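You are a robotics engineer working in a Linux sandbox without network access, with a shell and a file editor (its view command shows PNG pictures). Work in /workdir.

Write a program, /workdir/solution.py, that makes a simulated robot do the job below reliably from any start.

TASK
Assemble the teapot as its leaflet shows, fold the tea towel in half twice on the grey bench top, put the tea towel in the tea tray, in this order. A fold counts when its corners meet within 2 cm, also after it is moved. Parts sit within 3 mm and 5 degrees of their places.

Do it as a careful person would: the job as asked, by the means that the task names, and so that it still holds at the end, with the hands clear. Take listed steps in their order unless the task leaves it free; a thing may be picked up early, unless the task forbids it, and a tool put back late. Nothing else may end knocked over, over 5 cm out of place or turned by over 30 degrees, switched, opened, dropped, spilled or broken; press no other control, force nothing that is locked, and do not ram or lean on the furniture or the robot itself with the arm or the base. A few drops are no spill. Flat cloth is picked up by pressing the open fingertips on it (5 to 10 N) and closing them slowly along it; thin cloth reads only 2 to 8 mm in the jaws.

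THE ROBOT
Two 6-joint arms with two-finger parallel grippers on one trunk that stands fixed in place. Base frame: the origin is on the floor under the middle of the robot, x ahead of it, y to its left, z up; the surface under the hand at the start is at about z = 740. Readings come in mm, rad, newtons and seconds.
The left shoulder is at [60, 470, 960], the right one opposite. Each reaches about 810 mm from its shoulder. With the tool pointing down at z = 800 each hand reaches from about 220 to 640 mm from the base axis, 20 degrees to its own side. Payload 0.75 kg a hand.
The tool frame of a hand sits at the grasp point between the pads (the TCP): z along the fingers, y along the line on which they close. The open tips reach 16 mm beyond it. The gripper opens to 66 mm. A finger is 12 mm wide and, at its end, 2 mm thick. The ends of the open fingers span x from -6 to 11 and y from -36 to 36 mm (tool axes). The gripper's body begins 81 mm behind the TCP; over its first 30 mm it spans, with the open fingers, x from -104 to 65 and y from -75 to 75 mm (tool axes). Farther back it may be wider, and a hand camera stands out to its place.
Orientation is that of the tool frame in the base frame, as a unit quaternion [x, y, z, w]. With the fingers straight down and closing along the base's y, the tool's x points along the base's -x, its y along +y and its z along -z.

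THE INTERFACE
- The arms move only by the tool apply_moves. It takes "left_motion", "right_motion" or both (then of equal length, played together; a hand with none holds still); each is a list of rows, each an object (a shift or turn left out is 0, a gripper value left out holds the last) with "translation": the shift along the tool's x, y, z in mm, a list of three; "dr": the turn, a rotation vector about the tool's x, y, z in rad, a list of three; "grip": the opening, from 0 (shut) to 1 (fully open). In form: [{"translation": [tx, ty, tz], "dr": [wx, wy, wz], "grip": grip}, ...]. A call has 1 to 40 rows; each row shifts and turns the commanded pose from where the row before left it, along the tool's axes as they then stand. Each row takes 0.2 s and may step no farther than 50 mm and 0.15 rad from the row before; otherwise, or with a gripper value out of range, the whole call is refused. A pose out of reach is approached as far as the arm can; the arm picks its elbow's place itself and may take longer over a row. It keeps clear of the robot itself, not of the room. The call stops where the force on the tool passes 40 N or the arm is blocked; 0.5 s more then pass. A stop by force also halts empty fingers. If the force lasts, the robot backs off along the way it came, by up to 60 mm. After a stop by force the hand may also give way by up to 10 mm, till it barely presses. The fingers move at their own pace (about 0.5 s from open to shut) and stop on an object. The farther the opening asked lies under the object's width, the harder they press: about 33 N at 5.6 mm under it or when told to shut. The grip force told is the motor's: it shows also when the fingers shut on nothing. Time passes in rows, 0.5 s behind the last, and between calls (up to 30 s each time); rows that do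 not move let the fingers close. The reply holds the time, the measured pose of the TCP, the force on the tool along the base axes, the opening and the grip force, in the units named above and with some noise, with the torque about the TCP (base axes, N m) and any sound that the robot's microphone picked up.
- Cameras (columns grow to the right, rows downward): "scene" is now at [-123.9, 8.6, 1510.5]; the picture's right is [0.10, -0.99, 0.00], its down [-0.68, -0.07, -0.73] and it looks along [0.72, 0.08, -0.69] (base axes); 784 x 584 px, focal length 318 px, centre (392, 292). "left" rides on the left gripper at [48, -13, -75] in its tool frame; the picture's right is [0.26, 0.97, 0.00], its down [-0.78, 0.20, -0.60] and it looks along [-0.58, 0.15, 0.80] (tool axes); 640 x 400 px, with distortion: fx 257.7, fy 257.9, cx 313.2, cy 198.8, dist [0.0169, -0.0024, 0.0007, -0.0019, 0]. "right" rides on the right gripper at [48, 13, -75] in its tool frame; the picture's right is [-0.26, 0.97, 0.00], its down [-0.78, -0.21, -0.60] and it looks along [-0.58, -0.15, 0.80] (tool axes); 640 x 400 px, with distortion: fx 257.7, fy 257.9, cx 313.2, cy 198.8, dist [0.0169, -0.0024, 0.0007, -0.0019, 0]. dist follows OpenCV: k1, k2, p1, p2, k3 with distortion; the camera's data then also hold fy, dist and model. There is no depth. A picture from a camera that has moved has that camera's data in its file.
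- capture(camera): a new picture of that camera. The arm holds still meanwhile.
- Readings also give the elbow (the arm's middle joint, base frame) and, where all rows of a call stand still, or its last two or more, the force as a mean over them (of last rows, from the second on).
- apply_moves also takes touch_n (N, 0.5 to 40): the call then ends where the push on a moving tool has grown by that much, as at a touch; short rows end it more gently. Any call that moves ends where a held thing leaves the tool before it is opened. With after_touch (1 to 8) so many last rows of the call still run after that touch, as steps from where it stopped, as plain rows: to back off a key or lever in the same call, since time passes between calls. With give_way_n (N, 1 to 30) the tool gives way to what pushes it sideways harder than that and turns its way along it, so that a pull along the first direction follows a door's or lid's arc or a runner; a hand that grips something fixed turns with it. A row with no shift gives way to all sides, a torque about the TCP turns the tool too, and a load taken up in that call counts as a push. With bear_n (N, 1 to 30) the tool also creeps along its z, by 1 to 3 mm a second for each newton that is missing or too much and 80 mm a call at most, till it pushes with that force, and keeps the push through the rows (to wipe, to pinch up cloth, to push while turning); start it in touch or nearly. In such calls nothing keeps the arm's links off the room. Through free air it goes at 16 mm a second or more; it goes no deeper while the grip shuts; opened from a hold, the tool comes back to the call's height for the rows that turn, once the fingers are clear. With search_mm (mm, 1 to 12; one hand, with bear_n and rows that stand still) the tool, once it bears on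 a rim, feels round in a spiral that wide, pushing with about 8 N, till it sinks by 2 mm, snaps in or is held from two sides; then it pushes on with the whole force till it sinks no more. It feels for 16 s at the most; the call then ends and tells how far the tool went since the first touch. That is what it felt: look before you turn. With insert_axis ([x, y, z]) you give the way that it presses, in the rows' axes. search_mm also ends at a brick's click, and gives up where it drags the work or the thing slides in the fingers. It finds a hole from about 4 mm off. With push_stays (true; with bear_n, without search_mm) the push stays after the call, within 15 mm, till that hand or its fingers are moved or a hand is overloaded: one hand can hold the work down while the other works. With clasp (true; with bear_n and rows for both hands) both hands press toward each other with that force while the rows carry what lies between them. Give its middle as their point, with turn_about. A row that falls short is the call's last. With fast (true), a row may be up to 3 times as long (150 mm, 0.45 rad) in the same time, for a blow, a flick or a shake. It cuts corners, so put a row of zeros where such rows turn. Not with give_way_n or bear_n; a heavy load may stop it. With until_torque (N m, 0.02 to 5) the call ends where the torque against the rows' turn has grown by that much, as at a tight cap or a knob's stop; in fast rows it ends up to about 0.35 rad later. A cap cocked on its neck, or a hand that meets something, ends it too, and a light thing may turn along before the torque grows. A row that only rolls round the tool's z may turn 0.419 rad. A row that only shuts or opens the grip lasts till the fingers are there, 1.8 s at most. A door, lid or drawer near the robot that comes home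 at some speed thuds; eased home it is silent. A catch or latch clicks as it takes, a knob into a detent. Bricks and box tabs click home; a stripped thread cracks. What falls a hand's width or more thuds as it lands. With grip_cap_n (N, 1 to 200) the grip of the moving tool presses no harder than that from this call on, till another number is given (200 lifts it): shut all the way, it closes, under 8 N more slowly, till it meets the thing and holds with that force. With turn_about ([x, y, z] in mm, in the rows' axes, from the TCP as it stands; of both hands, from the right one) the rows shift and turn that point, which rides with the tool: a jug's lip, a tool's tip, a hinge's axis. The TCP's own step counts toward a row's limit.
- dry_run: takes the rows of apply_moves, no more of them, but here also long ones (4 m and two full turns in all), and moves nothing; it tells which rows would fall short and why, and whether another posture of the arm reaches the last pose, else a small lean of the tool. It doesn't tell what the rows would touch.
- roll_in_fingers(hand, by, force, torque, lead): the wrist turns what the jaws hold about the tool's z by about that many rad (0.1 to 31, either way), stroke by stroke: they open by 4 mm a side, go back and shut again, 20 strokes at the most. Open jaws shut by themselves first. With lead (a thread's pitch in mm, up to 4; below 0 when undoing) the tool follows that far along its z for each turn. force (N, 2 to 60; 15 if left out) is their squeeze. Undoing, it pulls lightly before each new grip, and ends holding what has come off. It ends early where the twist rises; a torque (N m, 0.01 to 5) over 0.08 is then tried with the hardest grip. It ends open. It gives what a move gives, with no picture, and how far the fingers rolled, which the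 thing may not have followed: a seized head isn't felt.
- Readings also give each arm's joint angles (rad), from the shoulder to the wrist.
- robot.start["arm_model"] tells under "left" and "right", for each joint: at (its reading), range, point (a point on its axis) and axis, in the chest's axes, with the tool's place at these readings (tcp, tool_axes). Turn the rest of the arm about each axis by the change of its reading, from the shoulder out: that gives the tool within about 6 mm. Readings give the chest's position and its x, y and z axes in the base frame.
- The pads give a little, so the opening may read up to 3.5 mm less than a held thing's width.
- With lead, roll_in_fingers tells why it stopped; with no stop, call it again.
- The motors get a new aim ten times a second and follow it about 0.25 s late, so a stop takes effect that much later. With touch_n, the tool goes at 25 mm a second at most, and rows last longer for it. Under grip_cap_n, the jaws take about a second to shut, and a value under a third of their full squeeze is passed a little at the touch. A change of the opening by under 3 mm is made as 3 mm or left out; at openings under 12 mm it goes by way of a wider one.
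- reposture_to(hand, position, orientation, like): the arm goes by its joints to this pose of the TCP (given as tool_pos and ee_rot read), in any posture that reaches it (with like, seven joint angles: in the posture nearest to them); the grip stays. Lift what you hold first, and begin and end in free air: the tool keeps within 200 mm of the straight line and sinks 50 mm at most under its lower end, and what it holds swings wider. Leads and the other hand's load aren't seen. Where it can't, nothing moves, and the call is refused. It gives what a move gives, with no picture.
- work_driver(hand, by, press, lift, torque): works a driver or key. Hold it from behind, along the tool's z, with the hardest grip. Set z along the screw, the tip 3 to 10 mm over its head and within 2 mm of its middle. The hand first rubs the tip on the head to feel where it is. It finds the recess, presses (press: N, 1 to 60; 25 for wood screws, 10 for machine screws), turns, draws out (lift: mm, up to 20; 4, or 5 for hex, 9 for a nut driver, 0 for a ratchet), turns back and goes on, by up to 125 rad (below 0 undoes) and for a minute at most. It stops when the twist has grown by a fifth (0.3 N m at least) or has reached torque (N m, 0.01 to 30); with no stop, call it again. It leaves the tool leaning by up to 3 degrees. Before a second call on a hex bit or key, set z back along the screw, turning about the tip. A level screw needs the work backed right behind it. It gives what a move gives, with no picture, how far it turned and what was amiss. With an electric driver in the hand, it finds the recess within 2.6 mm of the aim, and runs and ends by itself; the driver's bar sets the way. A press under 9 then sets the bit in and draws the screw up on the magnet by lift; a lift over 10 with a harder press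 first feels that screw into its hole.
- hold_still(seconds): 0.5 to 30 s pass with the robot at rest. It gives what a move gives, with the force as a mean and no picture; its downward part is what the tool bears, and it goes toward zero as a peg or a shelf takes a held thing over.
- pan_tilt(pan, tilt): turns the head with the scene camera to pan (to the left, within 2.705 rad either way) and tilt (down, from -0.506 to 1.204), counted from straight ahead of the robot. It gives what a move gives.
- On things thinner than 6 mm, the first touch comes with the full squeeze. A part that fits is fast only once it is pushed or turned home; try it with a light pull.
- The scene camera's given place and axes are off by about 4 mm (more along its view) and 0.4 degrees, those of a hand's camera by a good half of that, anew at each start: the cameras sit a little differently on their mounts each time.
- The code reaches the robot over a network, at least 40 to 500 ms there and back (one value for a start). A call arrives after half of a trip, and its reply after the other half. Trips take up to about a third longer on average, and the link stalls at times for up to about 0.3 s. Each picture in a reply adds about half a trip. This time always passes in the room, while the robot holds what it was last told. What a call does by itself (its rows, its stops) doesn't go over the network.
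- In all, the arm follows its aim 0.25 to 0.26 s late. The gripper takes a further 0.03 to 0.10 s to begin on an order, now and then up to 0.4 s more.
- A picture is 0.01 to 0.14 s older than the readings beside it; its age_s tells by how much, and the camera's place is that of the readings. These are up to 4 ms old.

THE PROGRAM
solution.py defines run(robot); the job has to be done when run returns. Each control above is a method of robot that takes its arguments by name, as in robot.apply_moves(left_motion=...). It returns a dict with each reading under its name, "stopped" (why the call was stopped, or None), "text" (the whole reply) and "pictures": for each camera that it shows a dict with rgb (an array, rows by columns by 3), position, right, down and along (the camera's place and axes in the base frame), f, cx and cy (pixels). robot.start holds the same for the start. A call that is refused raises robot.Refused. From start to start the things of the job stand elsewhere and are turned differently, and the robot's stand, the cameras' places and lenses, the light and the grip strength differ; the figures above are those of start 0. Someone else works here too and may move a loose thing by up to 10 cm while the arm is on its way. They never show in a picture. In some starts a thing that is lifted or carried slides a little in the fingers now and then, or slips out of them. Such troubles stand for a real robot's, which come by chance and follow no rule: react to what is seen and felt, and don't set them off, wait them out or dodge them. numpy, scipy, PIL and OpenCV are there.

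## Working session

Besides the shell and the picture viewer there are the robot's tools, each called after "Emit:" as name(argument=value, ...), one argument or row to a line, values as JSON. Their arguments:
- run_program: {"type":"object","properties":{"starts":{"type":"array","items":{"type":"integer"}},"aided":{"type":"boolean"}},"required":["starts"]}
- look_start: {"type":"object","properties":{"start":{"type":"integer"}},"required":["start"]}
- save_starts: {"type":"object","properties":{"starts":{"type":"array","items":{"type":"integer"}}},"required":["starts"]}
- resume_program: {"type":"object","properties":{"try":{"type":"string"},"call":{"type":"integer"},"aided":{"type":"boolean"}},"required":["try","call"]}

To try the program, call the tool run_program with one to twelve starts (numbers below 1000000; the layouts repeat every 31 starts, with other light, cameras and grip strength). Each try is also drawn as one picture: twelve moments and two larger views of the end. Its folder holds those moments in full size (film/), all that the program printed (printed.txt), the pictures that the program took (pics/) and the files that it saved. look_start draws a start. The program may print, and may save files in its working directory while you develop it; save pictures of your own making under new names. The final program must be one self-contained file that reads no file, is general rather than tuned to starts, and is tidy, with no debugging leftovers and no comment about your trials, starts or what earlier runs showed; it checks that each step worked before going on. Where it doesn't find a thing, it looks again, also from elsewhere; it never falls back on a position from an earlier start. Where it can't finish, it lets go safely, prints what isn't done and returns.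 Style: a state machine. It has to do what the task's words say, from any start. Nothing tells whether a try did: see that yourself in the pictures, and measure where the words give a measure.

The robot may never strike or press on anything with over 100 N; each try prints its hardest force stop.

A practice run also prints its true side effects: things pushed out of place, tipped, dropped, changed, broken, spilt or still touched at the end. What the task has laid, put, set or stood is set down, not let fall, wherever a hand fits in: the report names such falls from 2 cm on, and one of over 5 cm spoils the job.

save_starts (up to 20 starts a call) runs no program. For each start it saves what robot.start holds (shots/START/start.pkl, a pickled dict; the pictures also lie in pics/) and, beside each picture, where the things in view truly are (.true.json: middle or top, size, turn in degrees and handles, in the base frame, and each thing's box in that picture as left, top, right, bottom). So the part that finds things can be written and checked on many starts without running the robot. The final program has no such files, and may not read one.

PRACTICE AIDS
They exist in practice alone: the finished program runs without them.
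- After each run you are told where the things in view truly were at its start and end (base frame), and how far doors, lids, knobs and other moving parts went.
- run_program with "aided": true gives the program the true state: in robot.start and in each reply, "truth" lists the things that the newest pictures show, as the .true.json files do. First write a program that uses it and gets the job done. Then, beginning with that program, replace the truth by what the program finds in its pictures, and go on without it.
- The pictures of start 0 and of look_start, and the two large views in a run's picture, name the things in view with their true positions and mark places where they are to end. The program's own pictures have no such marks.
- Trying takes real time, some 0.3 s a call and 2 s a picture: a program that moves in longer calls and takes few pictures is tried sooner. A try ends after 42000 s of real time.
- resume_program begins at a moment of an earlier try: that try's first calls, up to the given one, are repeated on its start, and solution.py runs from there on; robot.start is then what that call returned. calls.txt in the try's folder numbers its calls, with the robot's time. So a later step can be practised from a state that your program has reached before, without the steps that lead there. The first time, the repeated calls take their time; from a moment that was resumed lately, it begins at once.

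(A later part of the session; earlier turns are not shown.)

```bash
cd /workdir && cat src/00_head.py src/10_arm.py src/70_worker.py
```

```text
"""Assemble the teapot, fold the tea towel twice and lay it in the tea tray.

Lengths are in mm and angles in rad, in the robot's base frame unless said otherwise.
"""
from collections import namedtuple
from contextlib import suppress
from itertools import product, takewhile

import cv2
import numpy as np
from scipy.optimize import least_squares
from scipy.spatial import cKDTree
from scipy.spatial.transform import Rotation

DEG = np.pi / 180
BENCH = 740.0
UP = np.array([0.0, 0.0, 1.0])


class StepFailed(Exception):
    """A step did not come out as it should."""


def rot(vector):
    return Rotation.from_rotvec(vector).as_matrix()


def rot_y(angle):
    c, s = np.cos(angle), np.sin(angle)
    return np.array([[c, 0, s], [0, 1, 0], [-s, 0, c]])


def rot_z(angle):
    c, s = np.cos(angle), np.sin(angle)
    return np.array([[c, -s, 0], [s, c, 0], [0, 0, 1]])


def rotvec(matrix):
    return Rotation.from_matrix(matrix).as_rotvec()


def length(vector):
    return np.linalg.norm(vector, axis=-1)


def unit(vector):
    return vector / (length(vector)[..., None] + 1e-12)


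def at_height(point, z):
    return np.array([point[0], point[1], z], float)


def bearing(vector):
    return np.arctan2(vector[1], vector[0])


def direction(angle):
    return np.array([np.cos(angle), np.sin(angle), 0.0])


def wrap(angle, period=2 * np.pi):
    return (angle + period / 2) % period - period / 2
# ---------------------------------------------------------------- arms

UPPER_ARM, FOREARM, HAND = 305.85, 300.0, 199.7
MAX_OPENING = 66.0
FINGERTIP = np.array([3.5, 0.0, 16.0])
TOOL_DOWN = np.diag([-1.0, 1.0, -1.0])
CAMERA_MOUNT = {"left": ([47.72, -12.53, -76.33], [-0.5437, -0.4186, 1.2640]),
                "right": ([48.93, 12.48, -74.88], [-0.4482, -0.5821, 1.7588])}


class Arm:
    """Kinematics, calibration and friction state of one arm. A pose is (point, axes)."""

    def __init__(self, side):
        self.side = side
        self.sign = 1 if side == "left" else -1
        self.shoulder = self.given_shoulder = np.array([60.0, 470.0 * self.sign, 960.0])
        self.stand = np.eye(3)      # how the arm is tilted on its shoulder
        self.mount = (np.array(CAMERA_MOUNT[side][0]), rot(CAMERA_MOUNT[side][1]))
        self.joints = np.zeros(6)   # as the motors read them
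        self.offset = np.zeros(6)   # true angle minus reading
        self.slack = np.zeros(6)    # where each aim stands in its friction band, -1 to 1
        self.trend = np.zeros(6)    # which way each joint was last sent, -1 to 1
        self.opening = MAX_OPENING
        self.force = self.moment = np.zeros(3)

    def chain(self, q):
        """Elbow, wrist, TCP and tool axes at the joint angles q."""
        upper = self.stand @ rot_z(q[0]) @ rot_y(q[1])
        fore = upper @ rot_y(q[2])
        axes = fore @ rot_z(q[3]) @ rot_y(q[4]) @ rot_z(q[5])
        elbow = self.shoulder + UPPER_ARM * upper[:, 2]
        wrist = elbow + FOREARM * fore[:, 2]
        return elbow, wrist, wrist + HAND * axes[:, 2], axes

    def forward(self, q):
        return self.chain(q)[2:]

    def inverse(self, pose):
        return self.angles((pose[0] - self.shoulder) @ self.stand, self.stand.T @ pose[1])

    @staticmethod
    def angles(point, axes):
        """The joint angles for a pose given in the shoulder's frame."""
        wrist = point - HAND * axes[:, 2]
        cosine = (wrist @ wrist - UPPER_ARM ** 2 - FOREARM ** 2) / (2 * UPPER_ARM * FOREARM)
        elbow = np.arccos(np.clip(cosine, -1, 1))
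        waist = bearing(wrist)
        shoulder = (np.arctan2(length(wrist[:2]), wrist[2])
                    - np.arctan2(FOREARM * np.sin(elbow), UPPER_ARM + FOREARM * np.cos(elbow)))
        rest = (rot_z(waist) @ rot_y(shoulder + elbow)).T @ axes
        twist = wrap(np.arctan2(rest[1, 2], rest[0, 2]), np.pi)
        rest = rot_z(-twist) @ rest
        return np.array([waist, shoulder, elbow, twist,
                         np.arctan2(rest[0, 2], rest[2, 2]), np.arctan2(rest[1, 0], rest[1, 1])])

    def reaches(self, pose):
        """Whether the pose keeps clear of the joints' ends and of a straight elbow or wrist."""
        q = self.inverse(pose) / DEG
        return (q[1] < 79.3 and 27 < q[2] < 158 and abs(q[3]) < 75 and 11 < q[4] < 115 and abs(q[5]) < 166
                and length((pose[0] - self.shoulder)[:2]) > 165)

    @property
    def pose(self):
        return self.forward(self.joints + self.offset)

    def facing(self, point, lean=0.0, roll=0.0):
        """Tool axes pointing down at a point, leaning away from the shoulder."""
        return rot_z(bearing(point - self.shoulder)) @ rot_y(-lean) @ rot_z(roll) @ TOOL_DOWN

    @staticmethod
    def friction(q):
        """Sag under gravity and half the width of the friction band, for each joint."""
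        fore, hand = np.sin(q[1] + q[2]), np.sin(q[1] + q[2] + q[4])
        load = np.sin(q[1]) + 0.76 * fore + 0.19 * hand
        sag = np.array([0, 14.2 * load, 9.2 * fore, 0, 5.2 * hand, 0])
        band = np.array([2.2, 4.3 + 6.6 * abs(load), 5.5, 2.1, 2.6, 2.1])
        return sag / 1000, band / 1000

    def aim(self, q, slack):
        sag, band = self.friction(q)
        return q - sag + slack * band

    def aims(self, path):
        """Joint aims that take the tool along the path, beginning with the present aim."""
        q, goals = self.joints, [self.inverse(pose) - self.offset for pose in path]
        slack = np.where((goals[0] - q) * self.trend > 0, self.trend, self.slack)
        aims = [self.aim(q, slack)]
        for index, goal in enumerate(goals):
            ahead = np.clip(slack + (goal - q) / 0.0005, -1, 1)
            if index == 0:
                aims.append(self.aim(q, slack + 0.8 * (ahead - slack)))
            q, slack = goal, ahead
            aims.append(self.aim(q, slack))
        self.trend = slack
        return np.array(aims)

    def read(self, reply, aim=None):
        """Take in the readings, and work out where the last aim stands in the friction band."""
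        side = self.side
        axes = Rotation.from_quat(reply[side + "_ee_rot"]).as_matrix()
        self.joints = self.angles(reply[side + "_tool_pos"] - self.given_shoulder, axes)
        self.opening = reply[side + "_gripper_width"]
        self.force = np.array(reply[side + "_ft_force"])
        self.moment = np.array(reply[side + "_moment"])
        if aim is not None:
            sag, band = self.friction(self.joints)
            self.slack = np.clip((aim - self.joints + sag) / band, -1, 1)

    def line(self, goal, step=30.0, start=None, count=None):
        """Poses along a straight line; the hand turns the way that its wrist allows."""
        point, axes = start = start or self.pose
        change = self.inverse(goal) - self.inverse(start)
        yaw = rotvec(goal[1] @ axes.T)[2]
        yaw += 2 * np.pi * np.round((change[0] - change[5] - yaw) / (2 * np.pi))
        rest = rotvec(rot_z(-yaw) @ goal[1] @ axes.T)
        turn = abs(yaw) + length(rest)
        count = count or int(np.ceil(max(length(goal[0] - point) / step, turn / min(0.12, step / 150), 1)))
        return [(point + (goal[0] - point) * t, rot_z(yaw * t) @ rot(rest * t) @ axes)
                for t in np.arange(1, count + 1) / count]


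def tips_of(pose):
    return pose[0] + pose[1] @ FINGERTIP


def tips_at(point, axes):
    return point - axes @ FINGERTIP, axes


def raised(pose, height):
    return pose[0] + height * UP, pose[1]


def in_step(ways):
    """Each arm's poses, regrouped as goals that hold one pose for every arm."""
    return [dict(zip(ways, poses)) for poses in zip(*ways.values())]


def rows_between(poses):
    return [{"translation": (a[1].T @ (b[0] - a[0])).tolist(), "dr": rotvec(a[1].T @ b[1]).tolist()}
            for a, b in zip(poses, poses[1:])]


class Rig:
    """The robot's motions, in true poses."""

    def __init__(self, robot):
        self.robot = robot
        self.left, self.right = self.arms = Arm("left"), Arm("right")
        for arm in self.arms:
            arm.read(robot.start)

    def play(self, rows, aims=None, **options):
        """One call of apply_moves; aims are the joint aims at which its rows end."""
        reply = self.robot.apply_moves(**{arm.side + "_motion": rows[arm] for arm in rows}, **options)
        dbg_reply(reply, rows, options)  #DBG
        stopped = reply["stopped"]
        for arm in self.arms:
            arm.read(reply, (aims or {}).get(arm))
            if stopped and arm in rows:
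                arm.read(reply, arm.joints)
                arm.trend = arm.slack
        if stopped:
            raise StepFailed(stopped)

    def follow(self, paths, rest=2, opening=None):
        """Move the arms together along paths of equal length, with the jaws going evenly to an opening if given."""
        aims = {arm: arm.aims(path) for arm, path in paths.items()}
        parts = 1
        for arm in aims:
            rows = rows_between([arm.forward(q) for q in aims[arm]])
            parts = np.maximum(parts, [max(length(np.array(row["translation"])) / 46,
                                           length(np.array(row["dr"])) / 0.14) for row in rows])
        rows = {}
        for arm, coarse in aims.items():
            fine = [coarse[0]]
            for a, b, n in zip(coarse, coarse[1:], np.ceil(parts).astype(int)):
                fine += [a + (b - a) * (k + 1) / n for k in range(n)]
            aims[arm] = fine[1:] + fine[-1:] * rest
            rows[arm] = rows_between([arm.forward(q) for q in fine]) + [{}] * rest
            if opening:
                for row, gap in zip(rows[arm], np.linspace(arm.opening, opening, len(fine))[1:]):
                    row["grip"] = gap / MAX_OPENING
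        for first in range(0, len(rows[arm]), 40):
            batch = slice(first, first + 40)
            self.play({arm: rows[arm][batch] for arm in rows}, {arm: aims[arm][batch][-1] for arm in rows})

    def move(self, arm, *poses, step=30.0, **options):
        """Move one arm in straight lines through the poses."""
        path = [arm.pose]
        for pose in poses:
            path += arm.line(pose, step, path[-1])
        self.follow({arm: path[1:]}, **options)

    def together(self, *goals, step=30.0):
        """Move the arms in step through the goals, each of which holds a pose for every arm."""
        paths = {arm: [arm.pose] for arm in goals[0]}
        for goal in goals:
            count = max(len(arm.line(goal[arm], step, path[-1])) for arm, path in paths.items())
            for arm, path in paths.items():
                path += arm.line(goal[arm], start=path[-1], count=count)
        self.follow({arm: path[1:] for arm, path in paths.items()})

    def shift(self, arm, by, **options):
        point, axes = arm.pose
        self.move(arm, (point + by, axes), **options)

    def settle(self, arm, pose, tolerance=1.0, step=15.0):
        """Move to the pose and correct until the readings agree with it."""
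        for _ in range(5):
            if length(arm.pose[0] - pose[0]) < tolerance:
                break
            self.move(arm, pose, step=step)

    def press(self, arms, force):
        """Sink in short steps until each hand pushes down with this force; the arms are stiffer close in."""
        for _ in range(14):
            steps = {arm: -UP * max(length((arm.pose[0] - arm.shoulder)[:2]) / 280, 1.2)
                     for arm in arms if arm.force[2] < force}
            if not steps:
                return
            self.play({arm: [{"translation": (step @ arm.pose[1]).tolist()}, {}, {}] for arm, step in steps.items()})
        raise StepFailed("the fingers found nothing to press on")

    def stroke(self, shifts, openings):
        """Shift each hand evenly while its jaws go through these openings."""
        self.play({arm: [{"translation": (shift @ arm.pose[1] / len(openings)).tolist(), "grip": opening / MAX_OPENING}
                         for opening in openings] + [{}, {}] for arm, shift in shifts.items()})

    def grip(self, arms, *openings, **options):
        """Take the jaws through these openings, in mm."""
        rows = [{"grip": float(np.clip(opening / MAX_OPENING, 0, 1))} for opening in openings] + [{}]
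        self.play({arm: rows for arm in arms}, **options)
# ---------------------------------------------------------------- looking and getting about

class Worker(Rig):
    """The robot with its cameras and what it knows of the bench."""

    def __init__(self, robot):
        super().__init__(robot)
        self.bench = Bench()
        self.scene_error = np.zeros(6)

    def picture(self, camera):
        return self.robot.capture(camera=camera)["pictures"][camera]

    def hand_view(self, arm):
        return dbg_view(self.picture(arm.side), arm)  #DBG
        return View(self.picture(arm.side), arm)

    def overview(self, attempt=0):
        """The bench in the scene camera, with the hands out of the way and the head turned anew at each attempt."""
        self.park(*self.arms)
        self.robot.pan_tilt(pan=(0.05, 0.35, -0.15)[attempt % 3], tilt=0.88)
        view = View(self.picture("scene"))
        view.correct(self.scene_error)
        self.bench.read_flat_things(view)
        return view

    def travel(self, arm, goal, part=None, load=None, step=35.0):
        others = [hand_points(other.pose, other.opening) for other in self.arms if other is not arm]
        self.follow({arm: route(arm, goal, np.concatenate([self.bench.obstacles(part), *others]), load, step)})

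    def park(self, *arms):
        """Take the hands up and aside, out of the scene camera's way."""
        ways = {}
        for arm in arms:
            point = np.array([230, 660 * arm.sign, 1060.0])
            if length(arm.pose[0] - point) > 30:
                lift = np.clip(1000 - arm.pose[0][2], 0, 120)
                back = 0.25 * at_height(arm.shoulder - arm.pose[0], 0) * (length(arm.shoulder - arm.pose[0]) > 450)
                high = at_height(arm.pose[0] + back, max(arm.pose[0][2], 1030))
                ways[arm] = raised(arm.pose, lift), (high, arm.facing(high)), (point, arm.facing(point))
        if ways:
            self.together(*in_step(ways), step=40)

    def survey_pictures(self, arm, targets, swing):
        """Pictures of each target from two sides, with the joint angles at which they were taken."""
        shots = []
        for index, target in enumerate(targets):
            for side, least in ((1, 25), (-1, 50))[::(-1) ** index]:
                heading = bearing(target - arm.shoulder) + side * swing
                for slant in range(least, 70, 5):
                    axes = tool_axes(heading, min(slant - 25, 25) * DEG)
                    eye = at_height(target, 1010) - direction(heading) * (1010 - target[2]) * np.tan(slant * DEG)
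                    pose = eye - axes @ arm.mount[0], axes
                    clear_of_arm = length((eye - arm.shoulder)[:2]) > 165
                    if clear_of_arm and arm.reaches(pose) and room(arm, pose, MAX_OPENING, self.bench.obstacles()) > 40:
                        self.travel(arm, pose)
                        shots.append((self.picture(arm.side), arm.joints))
                        break
        self.park(arm)
        return shots

    def feel_bench(self, arm):
        """Touch down lightly at spots far apart; returns the joint angles and the height at each."""
        obstacles = self.bench.obstacles()
        poses = [tips_at(spot, arm.facing(spot)) for spot in self.bench.open_spots(60)]
        poses = [pose for pose in poses if arm.reaches(raised(pose, 60)) and arm.reaches(pose)
                 and room(arm, pose, MAX_OPENING, obstacles) > 20]
        touches, visited = [], [arm.shoulder * [1, 2, 1]]
        for _ in range(min(4, len(poses))):
            pose = max(poses, key=lambda pose: length(pose[0] - visited).min())
            self.travel(arm, raised(pose, 30))
            self.move(arm, raised(pose, 5), step=5)
            self.press([arm], 8)
            dbg("touch", arm.side, tips_of(pose), tips_of(arm.pose) - tips_of(pose), arm.force)  #DBG
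            touches.append((arm, arm.joints, tips_of(pose)[2]))
            visited.append(pose[0])
            self.move(arm, raised(pose, 30), step=10)
        self.park(arm)
        return touches

    def survey(self, attempt):
        """Find everything, and calibrate both arms on the parts."""
        self.grip(self.arms, MAX_OPENING)
        bench, scene = self.bench, self.overview(attempt)
        found = [scan(scene, part) for part in PARTS]
        missing = [s.part.name for s in found if s.merit < GOOD_MATCH]
        missing += [name for name in ("towel", "tray", "leaflet") if getattr(bench, name) is None]
        if missing:
            raise StepFailed("not found: " + ", ".join(missing))
        bench.feet = {s.part: s.foot for s in found}
        bench.handle = handle_bearing(scene, bench.feet[TEAPOT])
        views = []
        for arm in self.arms:
            targets = sorted(bench.feet.values(), key=lambda foot: length(foot - arm.shoulder))[:3 + attempt]
            shots = self.survey_pictures(arm, targets, (35 - 20 * attempt) * DEG)
            if len(shots) < 3:
                raise StepFailed(f"too few places for the {arm.side} hand to look from")
            calibrate_mount(arm, [picture for picture, _ in shots])
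            views += [View(picture, arm, joints) for picture, joints in shots]
        calibration = Calibration(self.arms, scene, found)
        calibration.add_views(views)
        for arm in self.arms:
            calibration.touches += self.feel_bench(arm)
        calibration.adjust()
        dbg("cal", [(a.offset / DEG, a.shoulder - a.given_shoulder, rotvec(a.stand) / DEG) for a in self.arms], np.array([tips_of(a.forward(q + a.offset))[2] - z for a, q, z in calibration.touches]))  #DBG
        bench.feet, self.scene_error = calibration.feet, scene.error
        bench.read_flat_things(scene)
        dbg("handle", bench.handle / DEG - 360, [(p.name, f[:2]) for p, f in bench.feet.items()])  #DBG
```

```bash
cd /workdir && cat src/80_cloth.py; cat dev/mk.sh dev/lg.sh dev/rep.py dev/tw.py dev/tw2.py dev/tw3.py; cat dev/dbg.py; grep -n -B3 -A6 "stopped\|force stop\|40 N" runs/058_start68/printed.txt | cut -c1-260 | head -60
```

```text
# ---------------------------------------------------------------- seeing the towel

FLAT, STRIP, PACKET = (402.0, 282.0), (402.0, 134.0), (196.0, 136.0)


class Cloth(namedtuple("Cloth", "middle angle size ridge", defaults=[0.0])):
    """The towel as a rectangle, and how much of its length is rucked up in a ridge.

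    Seen along its angle, the first crease is its left side and the second its near end.
    """

    @property
    def along(self):
        return direction(self.angle)

    @property
    def across(self):
        return direction(self.angle + np.pi / 2)

    def point(self, along, across, height=0.0):
        return self.middle + along * self.along + across * self.across + height * UP

    def corner(self, along, across):
        return self.point(along * self.size[0] / 2, across * self.size[1] / 2)

    def shifted(self, by):
        return self._replace(middle=self.middle + at_height(by, 0))

    def is_near(self, other, distance, angle):
        return (length(self.middle - other.middle) < distance and abs(wrap(self.angle - other.angle)) < angle
                and self.ridge < 6)

    def clearance(self, points):
        """The distance to the nearest of the points; below zero where one lies under the cloth."""
        beyond = abs((points - self.middle) @ rot_z(self.angle))[:, :2] - np.array(self.size) / 2
        return (length(np.maximum(beyond, 0)) + np.minimum(beyond.max(1), 0)).min()


def redness(view, points):
    """How much the towel's red shows at a grid of points, from -1 to 1, and 0 where they are hidden."""
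    shade = cv2.remap(view.colour[..., 1] - view.colour[..., 2], view.project(points).astype(np.float32), None,
                      cv2.INTER_LINEAR)
    return (np.clip(shade / 0.25 - 1, -1, 1) * view.shows(points)).astype(np.float32)


def towel_outline(view, height):
    """Points round the largest patch of the towel's colour, taken to lie at this height."""
    grid = np.mgrid[200:900:2, -680:680:2, height:height + 0.5][..., 0].transpose(1, 2, 0)
    red = cv2.morphologyEx((redness(view, grid) > 0.2).astype(np.uint8), cv2.MORPH_OPEN, np.ones((3, 3)))
    outlines = cv2.findContours(cv2.morphologyEx(red, cv2.MORPH_CLOSE, np.ones((27, 27))), cv2.RETR_EXTERNAL,
                                cv2.CHAIN_APPROX_NONE)[0]
    if not outlines:
        raise StepFailed("the tea towel is not to be seen")
    columns, rows = max(outlines, key=cv2.contourArea)[:, 0].T
    return grid[rows, columns]


def find_towel(view, bench, angle):
    """The towel in the shape that its outline has, facing the nearer way to this angle."""
    floor = TRAY_FLOOR if inset(bench.tray, towel_outline(view, BENCH + 4).mean(0)) > 25 else BENCH
    points = towel_outline(view, floor + 4)[:, :2].astype(np.float32)
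    middle, sides, turn = cv2.minAreaRect(points)
    turn = (turn + 90 * (sides[0] < sides[1])) * DEG
    filled = cv2.contourArea(points) / (np.prod(sides) + 1)
    dbg("SEE", np.array(middle), turn / DEG, np.array(sides), filled)  #DBG
    for size in (FLAT, STRIP, PACKET):
        cloth = Cloth(at_height(middle, floor + CLOTH), angle + wrap(turn - angle, np.pi), size)
        excess = np.sort(sides)[::-1] - size
        if size == FLAT and points[:, 0].min() < SIGHT_LINE[0, 0]:
            hidden = np.clip(6 - excess[1], 0, 60)
            cloth, excess = cloth.shifted(-hidden / 2 * cloth.across), excess + [0, hidden]
        if size == STRIP:
            cloth = cloth._replace(ridge=np.clip(3 - excess[0], 0, 60))
        if filled > 0.7 and excess.min() + cloth.ridge > -25 and excess.max() < 60:
            return cloth
    raise StepFailed("the tea towel does not lie smooth")


def find_corner(view, cloth, along, across, reach=30, height=1.0, least=0.55):
    """The cloth moved so that this corner of it lies where the picture shows it."""
    deep, wide, margin = 20, 45, 12
    wedge = np.pad(np.ones((deep, wide), np.float32), (margin, 0), constant_values=-1)
    steps = np.mgrid[-reach - margin:reach + deep, -reach - margin:reach + wide].transpose(1, 2, 0) + 0.5
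    inward = np.array([-along * cloth.along, -across * cloth.across])
    red = redness(view, cloth.corner(along, across) + height * UP + steps @ inward)
    _, merit, _, spot = cv2.minMaxLoc(cv2.matchTemplate(red, wedge, cv2.TM_CCORR) / wedge.size)
    best = cloth.shifted((np.array(spot[::-1]) - reach) @ inward)
    dbg_corner(merit, best, cloth, along, across)  #DBG
    if merit < least:
        raise StepFailed("a corner of the tea towel is not where it was")
    return best
# mk.sh "python settings" [states]
(cat dev/guard.py; echo "$1") > /tmp/main.py; shift; python build.py dev /tmp/main.py "$@"
python solution.py
# lg.sh dir start-pattern end-pattern [exclude]
awk "/$2/{p=1} p&&/$3/{exit} p" runs/$1/log.txt | egrep -v "likeliest|\] (towel|tray|leaflet) |${4:-zzzz}" | sed 's/array//g; s/np.float64//g; s/{}//; s/ open [0-9.]* d01.*d13 [0-9]*//; s/  */ /g; s/741\. //; s/[(),]//g; s/^\[\([0-9]*\) [0-9]*\]/\1/; s/\([0-9][0-9][0-9]\)\.[0-9]*/\1/g' | cut -c1-${W:-190}
def rep(f,*pairs):
    f='/workdir/'+(f if '/' in f else __import__('glob').glob(f'/workdir/src/{f}*')[0][9:]);s=open(f).read()
    for a,b in zip(pairs[::2],pairs[1::2]):
        if '...' in a and a not in s:
            x,y=a.split('...');assert s.count(x)==1,(x,s.count(x));i=s.index(x);j=s.index(y,i+len(x)) if y else len(s);s=s[:i]+b+s[j:]
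        else:
            assert s.count(a)==1,(a,s.count(a));s=s.replace(a,b)
    open(f,'w').write(s)
import sys,re,glob,numpy as np
# towel gaps by stage, in the frame of the packet (along, across) relative to corner 1
for d in sys.argv[1:]:
    L=open(d+'/log.txt').read().split('\n');out=[];ang=None
    for l in L:
        m=re.search(r'fold place \S+ \[.*?\] \[.*?\] (\S+)',l)
        if m: ang=np.radians(float(m[1]))
        m=re.match(r'\[(\d+) \d+\] (\w+) .*?TRUE (\[\[.*?\]\]) top (\S+)',l)
        if m:
            c=np.array(eval(m[3]),float);D=np.linalg.norm(c[:,None]-c,axis=2)
            if D.max()<70:
                s=f'{m[2]}:{D.max():.0f}'
                if m[2] in('down','free'):
                    R=np.array([[np.cos(ang),-np.sin(ang)],[np.sin(ang),np.cos(ang)]]);s+=str(((c[[0,2,3],:2]-c[1,:2])@R).round().astype(int).tolist()).replace(' ','')
                out.append(s)
            elif D[0,1]<60 and m[2] in('see','scooped','top'): out.append(f'{m[2]}:{D[0,1]:.0f}/{D[2,3]:.0f}')
        if ' home ' in l and ang is not None: h=[round(float(x)) for x in re.findall(r'\((\S+?)\)',l)];out.append(str(h) if max(h)>10 else '')
        if 'FAILED' in l and ang is not None: out.append('FAIL')
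    print(d[5:],*out)
import sys,re,glob,numpy as np
# fold 2 in the packet's frame, relative to the tail corner at the first look
for d in sys.argv[1:]:
    L=open(d+'/log.txt').read().split('\n');ang=None;o=None
    print(d[5:])
    for l in L:
        m=re.search(r'fold place \S+ \[.*?\] (\[.*?\]) (\S+)',l)
        if m: ang=np.radians(float(m[2]));pl=m[1]+m[2]
        m=re.match(r'\[(\d+) \d+\] (near|down|open|free|see|low) .*?TRUE (\[\[.*?\]\]) top (\S+)',l)
        if m and (m[2]!='see' or o is not None):
            c=np.array(eval(m[3]),float)
            if o is None: o=np.r_[(c[0,:2]+c[1,:2])/2,740];print('   ',pl)
            R=np.array([[np.cos(ang),-np.sin(ang),0],[np.sin(ang),np.cos(ang),0],[0,0,1]])
            f=lambda p:str(((p-o)@R).round().astype(int).tolist()).replace(' ','')
            t=[np.array(eval(x)) for x in re.findall(r'array\((\[.*?\])\)',l)]
            D=np.linalg.norm(c[:,None]-c,axis=2).max()
            print('   ',m[2],'tail',f(c[:2].mean(0)),'top',f(c[2:].mean(0)),'tips',*[f(x) for x in t],'max %.0f'%D)
            if m[2]=='see': o=None
import sys,re,glob,numpy as np
# tow: corners relative to the bottom one, in the packet's frame (along, across), frame from the diagonal
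DI=np.arctan2(136,-196)
for d in sys.argv[1:]:
    L=open(d+'/log.txt').read().split('\n');on=False;out=[];last=None;ang=None
    for l in L:
        if 'STATE put_in_tray' in l: on=True;pre=last
        m=re.match(r'\[(\d+) \d+\] (see|pinched|lifted|towing|over|towed|loose) .*?TRUE (\[\[.*?\]\]) top (\S+)',l)
        if m:
            c=np.array(eval(m[3]),float);last=c
            if on and np.linalg.norm(c[:,None]-c,axis=2).max()<70:
                t=[np.array(eval(x)) for x in re.findall(r'array\((\[.*?\])\)',l)]
                if t: v=t[-1]-c.mean(0);ang=np.arctan2(v[1],v[0])-DI
                if ang is None: continue
                R=np.array([[np.cos(ang),-np.sin(ang)],[np.sin(ang),np.cos(ang)]])
                f=lambda c:(c[:,:2]-c[1,:2])@R
                if not out: base=f(pre);out.append('pre'+str(base[[0,3,2]].round().astype(int).tolist()).replace(' ','')+' w%s'%re.findall(r'\), (\S+?)\)\]',l)[-1])
                out.append(m[2][:6]+str((f(c)-base)[[0,3,2]].round().astype(int).tolist()).replace(' ','')+('%.0f'%np.degrees(ang%(2*np.pi)) if t else ' =%.0f'%np.linalg.norm(c[:,None]-c,axis=2).max()))
                if m[2]=='see': on=False
    if out: print(d[5:],*out)
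import pickle, time
np.set_printoptions(precision=1, suppress=True, linewidth=220)
_LOG = []
_ST = {"t": 0.0, "n": 0, "truth": {}, "dump": []}


def dbg(*a):
    line = f"[{_ST['n']} {_ST['t']:.0f}] " + " ".join(f"{x:.2f}" if isinstance(x, (float, np.floating)) else str(x) for x in a)
    with open("log.txt", "a") as f:
        f.write(line + "\n")


def dbg_reply(r, rows, options):
    x = [l for l in r["text"].split("\n") if not l.startswith(("t:", "left_", "right_", "chest", "head")) and "joints allow" not in l and "as much as was asked" not in l]
    if x:
        dbg("TEXT", x)


def truth(name):
    return _ST["truth"].get(name)


def dbg_true(name):
    name = name if isinstance(name, str) else name.name.split()[-1]
    t = truth(name)
    if t is None:
        return ""
    if "own_corners" in t:
        c = np.array(t["own_corners"])
        d = lambda i, j: round(float(np.linalg.norm(c[i] - c[j])))
        return f"TRUE {c.astype(int).tolist()} top {t['top_z']} sides {length(np.array(t['corners']) - np.roll(t['corners'], 1, 0)).astype(int)} open {t['lies_open']} d01 {d(0,1)} d23 {d(2,3)} d03 {d(0,3)} d12 {d(1,2)} d02 {d(0,2)} d13 {d(1,3)} " + str({k: v for k, v in t.items() if k not in ('name', 'corners', 'own_corners', 'top_z', 'lies_open', 'centre')})
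    return f"TRUE {t.get('centre', t.get('top'))} z {t.get('foot_top_z')} tilt {t.get('tilt')}"


class Spy:
    def __init__(self, robot):
        self._r = robot
        self.start = robot.start
        self.Refused = robot.Refused
        self._note(robot.start)

    def _note(self, r):
        if r.get("t") is not None:
            _ST["t"] = r["t"]
        for t in r.get("truth") or []:
            _ST["truth"][t["name"].split()[-1] if t["name"] != "tea tray" else "teatray"] = t

    def __getattr__(self, name):
        def call(**k):
            r = getattr(self._r, name)(**k)
            _ST["n"] += 1
            self._note(r)
            return r
        return call


def dbg_view(pic, arm):
    import sys
    with open("views.pkl", "ab") as f:
        pickle.dump(dict(n=_ST["n"], tag=sys._getframe(2).f_code.co_name, pic=pic, side=arm.side, q=arm.joints, w=arm.opening, offset=arm.offset, shoulder=arm.shoulder, stand=arm.stand, mount=arm.mount, truth=dict(_ST["truth"])), f)
    return View(pic, arm)


def dbg_state(w):
    b = w.bench
    s = dict(arms=[dict(vars(a)) for a in w.arms], scene=w.scene_error, feet={p.name: f for p, f in b.feet.items()}, rest={k: v for k, v in vars(b).items() if k != "feet"})
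    pickle.dump(s, open(f"state{_ST['n']}.pkl", "wb"))


def dbg_restore(w):
    import base64
    S = pickle.loads(base64.b64decode(STATES))
    s = min(S, key=lambda s: sum(length(a.joints - d["joints"]) for a, d in zip(w.arms, s["arms"])) + abs(s.get("t", _ST["t"]) - _ST["t"]) / 100)
    for a, d in zip(w.arms, s["arms"]):
        vars(a).update({k: d[k] for k in ("offset", "shoulder", "stand", "mount", "slack") if k in d})
    if "scene" in s:
        w.scene_error = s["scene"]
        w.bench.feet = {p: s["feet"][p.name] for p in PARTS}
        vars(w.bench).update(s["rest"])
    return s


def dbg_job(j, state):
    w = j.worker; b = w.bench
    if state.__name__ in ("survey", "check_part", "hand_over", "seat_part"): return
    s = dict(arms=[dict(vars(a)) for a in w.arms], scene=w.scene_error, feet={p.name: f for p, f in b.feet.items()}, rest={k: v for k, v in vars(b).items() if k != "feet"},
             state=state.__name__, built=len(j.assembly.built), towel=j.towel and tuple(j.towel), goal=j.goal and tuple(j.goal), to_do=j.to_do, t=_ST["t"])
    pickle.dump(s, open(f"state{_ST['n']}.pkl", "wb"))


def dbg_run(robot):
    j = Job(Spy(robot))
    if robot.start["t"] > 5:
        s = dbg_restore(j.worker); j.assembly.built = PARTS[:s.get("built", 7)]; j.to_do = s.get("to_do", j.to_do[1:])
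        j.towel, j.goal = [s.get(k) and Cloth(*s[k]) for k in ("towel", "goal")]
        j.on_failure = j.let_go_of_towel if len(j.assembly.built) == 7 else j.look_for_parts
        j.survey = getattr(j, globals().get("BEGIN") or s.get("state", "look_at_towel"))
    if globals().get("END"):
        r = j.reached
        def reached(n):
            r(n)
            if n <= END: raise KeyboardInterrupt
        j.reached = reached
    try:
        j.run()
    except KeyboardInterrupt:
        pass


def dbg_corner(merit, best, cloth, along, across):
    t = truth("towel"); k = best.corner(along, across); near = ""
    if t:
        c = np.array(t["own_corners"]); near = ((c - k) @ rot_z(best.angle))[length(c - k) < 45].round(1).tolist()
    dbg("corner", along, across, merit, k, "moved", (k - cloth.corner(along, across))[:2], (best.angle - cloth.angle) / DEG, "true-seen", near)


def dbg_snap(w, cams, name):
    from PIL import Image
    for cam in cams.split():
        im = w.picture(cam)["rgb"]
        Image.fromarray(im if cam == "scene" else im[::-1, ::-1]).save(f"s{_ST['n']:03d}_{cam}_{name}.png")
    dbg(name, dbg_true("towel"), [(tips_of(a.pose), a.opening) for a in w.arms if a.pose[0][2] < 1020])


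def dbg_variant(n):
    import os, re
    m = re.search(r"start(\d+)", os.getcwd())
    k = int(m[1]) if m else int.from_bytes(os.urandom(1))
    if m: dbg("VARIANT", k % n, os.getcwd())
    return k % n
1:survey: stopped in row 12 (left hand): the force on the tool passed its limit at 40 N (the readings are from after the stop); the commanded pose is now the measured one
2:seat_part: stopped in row 6 (left hand): the held thing left the tool; the commanded pose is now the measured one
3-All done.
```

```bash
cd /workdir && head -30 runs/058_start68/log.txt | cut -c1-260; head -60 runs/058_start68/calls.txt | cut -c1-200; ls runs/058_start68 runs/058_start68/film runs/058_start68/pics | head -90
```

```text
[0 0] VARIANT 2 /workdir/runs/058_start68
[0 0] STATE survey
[4 7] towel [368.5  70.5 742. ] 89.50 0.47
[4 7] tray [ 355. -294.  754.] 86.35 0.50
[4 7] leaflet [730.8 224.5 872.5] 85.45 0.67
[5 19] TEXT ["left hand out of reach, approached as far as the arm can: row 8 (row 8: the arm can't take that pose from this posture; short by 19.0 mm and 0.035 rad)"]
[5 19]    off {'left': array([130.6, 171.3,  50.7])}
[7 20] TEXT ["left hand out of reach, approached as far as the arm can: row 2 (row 2: the arm can't take that pose from this posture; short by 12.0 mm and 0.087 rad)"]
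[7 20]    off {'left': array([  15.7, -165.6,   47.1])}
[17 41] mount left [ 1.2 -0.7 -0.9 -1.1 -0.7 -0.1] 0.06
[30 70] mount right [-0.6  0.2  0.6  0.4 -0.6 -0.2] 0.04
[39 94] touch left [320.  -43.2 741. ] [ 1.3 -3.2 -0.6] [-1.7  6.5 10.7]
[40 96]    off {'left': array([ -1.7,   2.9, -10.9])}
[47 109] touch left [590.  526.8 740. ] [ 0.4 -1.6  0.2] [-6.8 -0.6 10.2]
[56 125] touch left [290.  226.8 741. ] [ 2.8 -2.   0.6] [-3.2  3.5 11.6]
[58 130] TEXT ['stops so far: 1, the hardest at 40 N', 'stopped in row 12 (left hand): the force on the tool passed its limit at 40 N (the readings are from after the stop); the commanded pose is now the measured one']
[58 130] FAILED stopped in row 12 (left hand): the force on the tool passed its limit at 40 N (the readings are from after the stop); the commanded pose is now the measured one
[58 130] STATE survey
[59 131] TEXT ['stops so far: 1, the hardest at 40 N']
[60 134] TEXT ['stops so far: 1, the hardest at 40 N']
[62 136] towel [371.5  72.  742. ] 88.15 0.41
[62 136] tray [ 353.5 -294.   754. ] 87.25 0.54
[62 136] leaflet [727.7 225.1 872.5] 84.55 0.64
[63 147] TEXT ['stops so far: 1, the hardest at 40 N']
[65 148] TEXT ["left hand out of reach, approached as far as the arm can: row 5 (row 5: the arm would meet the robot's body; short by 12.0 mm and 0.017 rad)", 'stops so far: 1, the hardest at 40 N']
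[65 148]    off {'left': array([-290.7,  109.7,   22. ])}
[67 150] TEXT ["left hand out of reach, approached as far as the arm can: row 2 (row 2: the arm would meet the robot's body; short by 34.0 mm and 0.017 rad)", 'stops so far: 1, the hardest at 40 N']
[67 150]    off {'left': array([-285.6,  215.4,   21.8])}
[69 152] TEXT ['stops so far: 1, the hardest at 40 N']
[71 156] TEXT ['stops so far: 1, the hardest at 40 N']
1 1.0 s apply_moves
2 6.2 s apply_moves
3 7.4 s pan_tilt
4 7.5 s capture
5 18.7 s apply_moves
6 18.8 s capture
7 19.9 s apply_moves
8 20.0 s capture
9 24.5 s apply_moves
10 24.6 s capture
11 28.9 s apply_moves
12 28.9 s capture
13 31.6 s apply_moves
14 31.7 s capture
15 35.9 s apply_moves
16 36.0 s capture
17 40.7 s apply_moves
18 45.5 s apply_moves
19 45.6 s capture
20 49.6 s apply_moves
21 49.8 s capture
22 52.0 s apply_moves
23 52.0 s capture
24 55.7 s apply_moves
25 55.8 s capture
26 58.5 s apply_moves
27 58.5 s capture
28 62.2 s apply_moves
29 62.3 s capture
30 69.5 s apply_moves
31 82.9 s apply_moves
32 85.3 s apply_moves
33 86.5 s apply_moves
34 87.7 s apply_moves
35 88.9 s apply_moves
36 90.1 s apply_moves
37 91.3 s apply_moves
38 92.5 s apply_moves
39 93.7 s apply_moves
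40 95.7 s apply_moves
41 101.2 s apply_moves
42 103.3 s apply_moves
43 104.6 s apply_moves
44 105.8 s apply_moves
45 107.0 s apply_moves
46 108.2 s apply_moves
47 109.3 s apply_moves
48 111.1 s apply_moves
49 115.2 s apply_moves
50 117.6 s apply_moves
51 118.8 s apply_moves
52 120.0 s apply_moves
53 121.3 s apply_moves
54 122.5 s apply_moves
55 123.7 s apply_moves
56 124.9 s apply_moves
57 126.7 s apply_moves
58 129.6 s apply_moves
59 130.6 s apply_moves
60 134.4 s apply_moves
runs/058_start68:
calls.txt
film
film.png
log.txt
pics
printed.txt
s405_scene_see.png
s418_scene_see.png
s435_left_pinched.png
s436_right_pinched.png
s438_left_hanging.png
s439_right_hanging.png
s442_left_laid.png
s443_right_laid.png
s449_scene_see.png
s463_scene_see.png
s480_right_tent.png
s482_right_under.png
s486_left_scooped.png
s487_right_scooped.png
s492_right_tent.png
s494_right_under.png
s498_left_scooped.png
s499_right_scooped.png
s501_scene_top.png
s502_left_top.png
s503_right_top.png
s506_right_near.png
s509_left_down.png
s510_right_down.png
s513_left_low.png
s514_right_low.png
s517_right_open.png
s519_right_free.png
s524_scene_see.png
s537_scene_see.png
s550_right_pinched.png
s552_right_lifted.png
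s554_scene_towing.png
s555_right_towing.png
s557_right_towed.png
s560_right_loose.png
s564_scene_see.png
s575_scene_see.png
solution.py
state164.pkl
state191.pkl
state212.pkl
state239.pkl
state262.pkl
state284.pkl
state308.pkl
state337.pkl
state357.pkl
state372.pkl
state375.pkl
state401.pkl
state405.pkl
state414.pkl
state418.pkl
state445.pkl
state449.pkl
state459.pkl
state463.pkl
state499.pkl
state520.pkl
state524.pkl
state533.pkl
state537.pkl
state560.pkl
state564.pkl
state571.pkl
state575.pkl
views.pkl

runs/058_start68/film:
00_0s.png
01_56s.png
02_130s.png
03_218s.png
04_341s.png
05_523s.png
06_767s.png
07_841s.png
08_897s.png
09_1007s.png
10_1092s.png
11_1116s.png
```

```bash
cd /workdir && cat src/50_bench.py src/60_grasp.py
```

```text
# ---------------------------------------------------------------- what stands on the bench

RED, WOOD = (-0.21, 0.77, 0.09), (-0.31, 0.34, 0.33)
TOWEL_SIZE = np.array([282.0, 402.0])
CLOTH = 1.0
TRAY_FLOOR = BENCH + 6
SQUARE = np.array([[-1, -1, 1], [1, -1, 1], [1, 1, 1], [-1, 1, 1]])
TOWEL_SHAPE = SQUARE * [*TOWEL_SIZE / 2, 2]
TRAY_SHAPE = SQUARE * [132, 101, 14]
LEAFLET_SHAPE = np.array([[0, -210, 0], [125, -210, 265], [125, 210, 265], [0, 210, 0]])
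# The teapot's handle and spout: distance from its axis toward the handle, and height.
HANDLE = np.array([(68, 68), (80, 70), (93, 62), (95, 45), (90, 30), (75, 24)])
SPOUT = np.array([(-73, 32), (-81, 50), (-88, 68), (-95, 81)])
# Boxes round the hand, each from its lowest to its highest corner; for a finger, y counts outward from its pad.
FINGER_BOXES = np.array([[(-7, 0, 0), (12, 9, 16)], [(-14, 0, -20), (17, 18, 0)], [(-23, 0, -45), (22, 35, -20)],
                         [(-30, 0, -81), (22, 40, -45)]])
BODY_BOXES = np.array([[(-27, -75, -105), (24, 75, -81)], [(-104, -26, -135), (-30, 26, -95)],
                       [(24, -28, -95), (65, 28, -70)], [(-38, -38, -225), (38, 38, -105)]])
FOREARM_RADIUS = 45
DECK = np.mgrid[172:173, -700:701:25, BENCH:870:30].reshape(3, -1).T
# Nearer than this line the robot's deck hides the bench from the scene camera.
SIGHT_LINE = np.mgrid[232:233, -700:701:20, BENCH:BENCH + 1].reshape(3, -1).T


def likeness(view, colour):
    return np.exp(-(((view.colour - colour) / [0.6, 0.22, 0.16]) ** 2).sum(2))


def along_sides(corners, count):
    shares = ((np.arange(count) + 0.5) / count)[:, None, None]
    return (corners + (np.roll(corners, -1, 0) - corners) * shares).reshape(-1, 3)


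def inset(corners, point):
    """How far a point lies inside a convex outline whose corners run anticlockwise."""
    inward = np.cross(UP, unit(np.roll(corners, -1, 0) - corners))
    return ((point - corners) * inward).sum(1).min()


def fit_rectangle(view, image, shape, nearest, most_turned):
    """Where on the bench the shape has the image high inside and low outside: corners and contrast."""
    rim = along_sides(shape, 10)
    inward = np.tile(unit(np.roll(shape, 1, 0) - shape), (10, 1))
    trials = np.mgrid[nearest:830:30, -720:721:30, -most_turned:most_turned + 1:10].reshape(3, -1).T
    for margin in (30, 12, 6, 4):
        turns = np.array([rot_z(yaw * DEG).T for yaw in trials[:, 2]])
        places = (trials * [1, 1, 0] + BENCH * UP)[:, None]
        inner, outer = [view.sample(image, view.project(places + (rim + inward * side) @ turns))
                        for side in (margin, -margin)]
        contrast = (inner - outer).mean(1)
        best = contrast.argmax()
        trials = trials[best] + np.mgrid[-4:5, -4:5, -4:5].reshape(3, -1).T * [1, 1, 0.3] * margin / 4
    return places[best] + shape @ turns[best], contrast[best]


def handle_bearing(view, foot):
    angles = np.arange(0, 360, 2) * DEG
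    match = 0
    for line, colour in ((HANDLE, GREEN), (SPOUT, CREAM)):
        points = np.array([foot + line[:, :1] * direction(angle) + line[:, 1:] * UP for angle in angles])
        beside = ~TEAPOT.hides(points.reshape(-1, 3) - foot + 150 * unit(points.reshape(-1, 3) - view.eye),
                               view.eye - foot).reshape(len(angles), -1)
        match += ((view.sample(likeness(view, colour), view.project(points)) - 0.3) * beside).sum(1)
    return angles[(match + np.roll(match, 1) + np.roll(match, -1)).argmax()]


def surface(part, handle=0.0):
    """Points all over a part, in its own frame."""
    circle = np.array([direction(angle) for angle in np.arange(0, 360, 20) * DEG])
    points = [r * circle + z * UP for r, z in part.section[:part.section[:, 1].argmax() + 1]] + [[part.height * UP]]
    if part is TEAPOT:
        points += [[(r + 7 * np.sign(r)) * direction(handle) + (z + 7) * UP for r, z in (*HANDLE, *SPOUT)]]
    return np.concatenate(points)


class Bench:
    """Where things were last seen, and how much room they leave."""

    def __init__(self):
        self.feet = {}
        self.handle = 0.0
        self.towel = self.tray = self.leaflet = None

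    @property
    def poses(self):
        return {part: (foot, UPRIGHT) for part, foot in self.feet.items()}

    def read_flat_things(self, view):
        paper = np.clip(view.colour[..., 0] / 0.25, 0, 1)
        cloth = cv2.morphologyEx(likeness(view, RED), cv2.MORPH_CLOSE, np.ones((15, 15)))
        for name, *sought in (("towel", cloth, TOWEL_SHAPE, 250, 85),
                              ("tray", likeness(view, WOOD), TRAY_SHAPE, 250, 85),
                              ("leaflet", paper, LEAFLET_SHAPE, 550, 25)):
            corners, contrast = fit_rectangle(view, *sought)
            dbg(name, corners.mean(0), bearing(corners[3] - corners[0]) / DEG, contrast)  #DBG
            if contrast > 0.2:
                setattr(self, name, corners)

    def on_top(self, point):
        """The point put on the bench, the flat towel or the tray's floor, whichever is there."""
        return at_height(point, TRAY_FLOOR if inset(self.tray, point) > 0 else BENCH + CLOTH * (inset(self.towel, point) > 0))

    def open_spots(self, clearance, *without):
        """Points among the things, on the bare bench or well inside the flat towel, so far from each of them."""
        near = cKDTree(self.obstacles(*without)[:, :2])
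        taken = np.array([*self.tray, *self.leaflet, *self.feet.values()])[:, 1]
        grid = np.mgrid[290:620:30, taken.min():taken.max():30, BENCH:BENCH + 1].reshape(3, -1).T
        return [self.on_top(spot) for spot in grid
                if abs(inset(self.towel, spot)) > 45 and inset(self.tray, spot) < 0
                and near.query(spot[:2])[0] > clearance]

    def footprints(self):
        """Points round everything that the towel has to keep away from."""
        circle = np.array([direction(angle) for angle in np.arange(0, 360, 10) * DEG])
        return np.concatenate([SIGHT_LINE, along_sides(self.tray, 15), self.tray, along_sides(self.leaflet, 20),
                               self.leaflet, self.feet[BASE] + (BASE.radius + 2) * circle])

    def obstacles(self, *without):
        low, high = self.leaflet[[0, 3]], self.leaflet[[1, 2]]
        points = [DECK, along_sides(self.tray, 12) + 4 * UP]
        points += [along_sides(low + (high - low) * share, 15)[::2] for share in np.linspace(0, 1, 12)]
        points += [along_sides(self.leaflet, 15)]
        points += [foot + surface(part, self.handle) for part, foot in self.feet.items() if part not in without]
        return np.concatenate(points)


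def hand_boxes(opening):
    return np.sort(np.concatenate([*on_fingers(FINGER_BOXES, opening), BODY_BOXES]), axis=1)


def hand_points(pose, opening):
    """Points all over the hand."""
    shares = np.mgrid[0:1:5j, 0:1:7j, 0:1:4j].reshape(3, -1).T
    return pose[0] + np.concatenate([low + (high - low) * shares for low, high in hand_boxes(opening)]) @ pose[1].T


def room(arm, pose, opening, obstacles):
    """The least distance from the hand and forearm to the obstacles."""
    points = (obstacles - pose[0]) @ pose[1]
    gaps = [length(points - np.clip(points, low, high)).min() for low, high in hand_boxes(opening)]
    elbow, wrist = arm.chain(arm.inverse(pose))[:2]
    shares = np.clip((obstacles - elbow) @ (wrist - elbow) / FOREARM ** 2, 0, 1)
    return min(*gaps, length(obstacles - elbow - shares[:, None] * (wrist - elbow)).min() - FOREARM_RADIUS)


def tool_axes(heading, lean, slant=0.0):
    """The fingers point down, leaning toward the heading and slanting to its right, and close across it."""
    return rot_z(heading) @ rot_y(-lean) @ TOOL_DOWN @ rot([slant, 0, 0])


def route(arm, goal, obstacles, load=None, step=30.0):
    """A path to the goal that rises only as far as needed. load: points of a held thing, in the tool frame."""
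    near = cKDTree(obstacles)

    def free(pose):
        return (room(arm, pose, arm.opening, obstacles) > 18
                and (load is None or near.query(pose[0] + load @ pose[1].T)[0].min() > 15))

    line = [arm.pose] + arm.line(goal, step)
    lifts = np.array([next((lift for lift in range(0, 300, 15) if free(raised(pose, lift))), 300) for pose in line])
    lifts = np.minimum(np.maximum.accumulate(lifts), np.maximum.accumulate(lifts[::-1])[::-1])
    lifts = np.max([lifts, np.append(lifts[1:], 0), np.append(0, lifts[:-1])], axis=0)
    path = line[:1]
    for pose in [*map(raised, line, lifts), goal]:
        if length(pose[0] - path[-1][0]) > 0 or pose[1] is not path[-1][1]:
            path += arm.line(pose, 1.4 * step, path[-1])
    return path[1:]
# ---------------------------------------------------------------- holding the parts

# tips: height of the fingertips' lower corners on the part; aside: their distance from its axis; width: what they close on;
# gap: their opening beforehand; squeeze in N; seat: height of its foot in the finished teapot;
# depth: how far it sinks into its seat; socket: the part that takes it.
Fit = namedtuple("Fit", "tips aside width gap squeeze seat depth socket")
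FITS = {DISH: Fit(2.0, 0, 48.0, 64, 25, 6.0, 5, BASE),
        TEALIGHT: Fit(4.0, 0, 38.0, 54, 20, 10.0, 9, DISH),
        RING: Fit(27.0, 47.3, 3.4, 26, 25, 6.0, 7, BASE),
        TEAPOT: Fit(81.0, 0, 57.8, 66, 200, 45.0, 6, RING),
        STRAINER: Fit(53.0, 0, 58.0, 66, 20, 82.0, 55, TEAPOT),
        LID: Fit(16.0, 0, 17.4, 40, 20, 141.0, 8, STRAINER)}
LEANS = np.arange(0, 51, 5) * DEG


def grasp_pose(arm, part, foot, axes):
    fit = FITS[part]
    return tips_at(foot + (fit.tips + 6 * abs(axes[2, 0])) * UP + arm.sign * fit.aside * axes[:, 1], axes)


def vantage(pose):
    """The pose from which the hand's camera sees well what the hand would hold at the given pose."""
    point, axes = pose
    return point + at_height(-45 * axes[:, 2], 50) + 20 * unit(at_height(axes[:, 0], 0)), axes


def best_hold(arm, part, foot, lean, obstacles, headings=None, favourite=None):
    """The handiest tool axes for a part at a place, with their cost; that is infinite if none will do."""
    straight = bearing(foot - arm.shoulder) if favourite is None else favourite
    best = np.inf, None
    for heading in straight + np.arange(-135, 136, 15) * DEG if headings is None else headings:
        pose = grasp_pose(arm, part, foot, tool_axes(heading, lean))
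        poses = pose, vantage(pose), raised(pose, FITS[part].depth + 20)
        if all(map(arm.reaches, poses)):
            gap = min(room(arm, each, FITS[part].gap, obstacles) for each in poses[:2])
            cost = (lean + 0.2 * abs(wrap(heading - straight))) / DEG + 3 * max(20 - gap, 0)
            if gap > 4 and cost < best[0]:
                best = cost, pose[1]
    return best
```

View /workdir/runs/058_start68/film/02_130s.png

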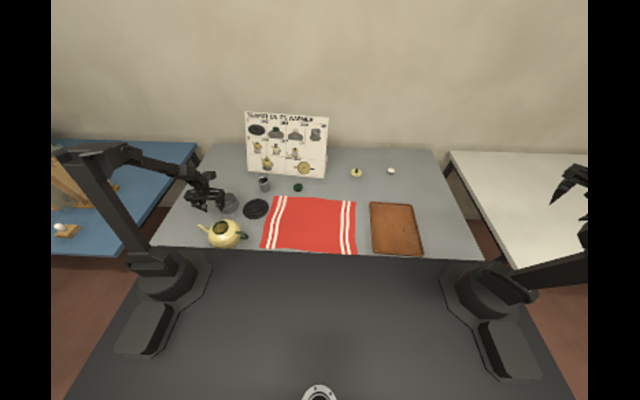

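```bash
cd /workdir && sed -n 30,75p runs/058_start68/log.txt | grep -v "stops so far: 1, the hardest at 40 N'\]$" | cut -c1-330; grep -l "force on the tool passed" runs/05*/printed.txt runs/04*/printed.txt | xargs grep "force on the tool passed" | cut -c1-150
```

```text
[75 164] mount left [-0.  -0.   0.  -0.1  0.  -0.1] 0.06
[92 194] mount right [ 0.  0.  0.  0. -0.  0.] 0.04
[101 218] touch left [320.  -41.2 741. ] [ 2.9 -2.7  0.2] [-3.5  5.5 10.9]
[102 220]    off {'left': array([-0.4,  1. , -9.1])}
[108 232] touch left [590.  438.8 740. ] [-2.3  0.6 -0.3] [-11.2   0.3  10.4]
[116 246] touch left [290.  228.8 741. ] [-1.4  0.8  0.1] [-3.   3.3 11.1]
survey: stopped in row 12 (left hand): the force on the tool passed its limit at 40 N (the readings are from after the stop); the commanded pose is no
```

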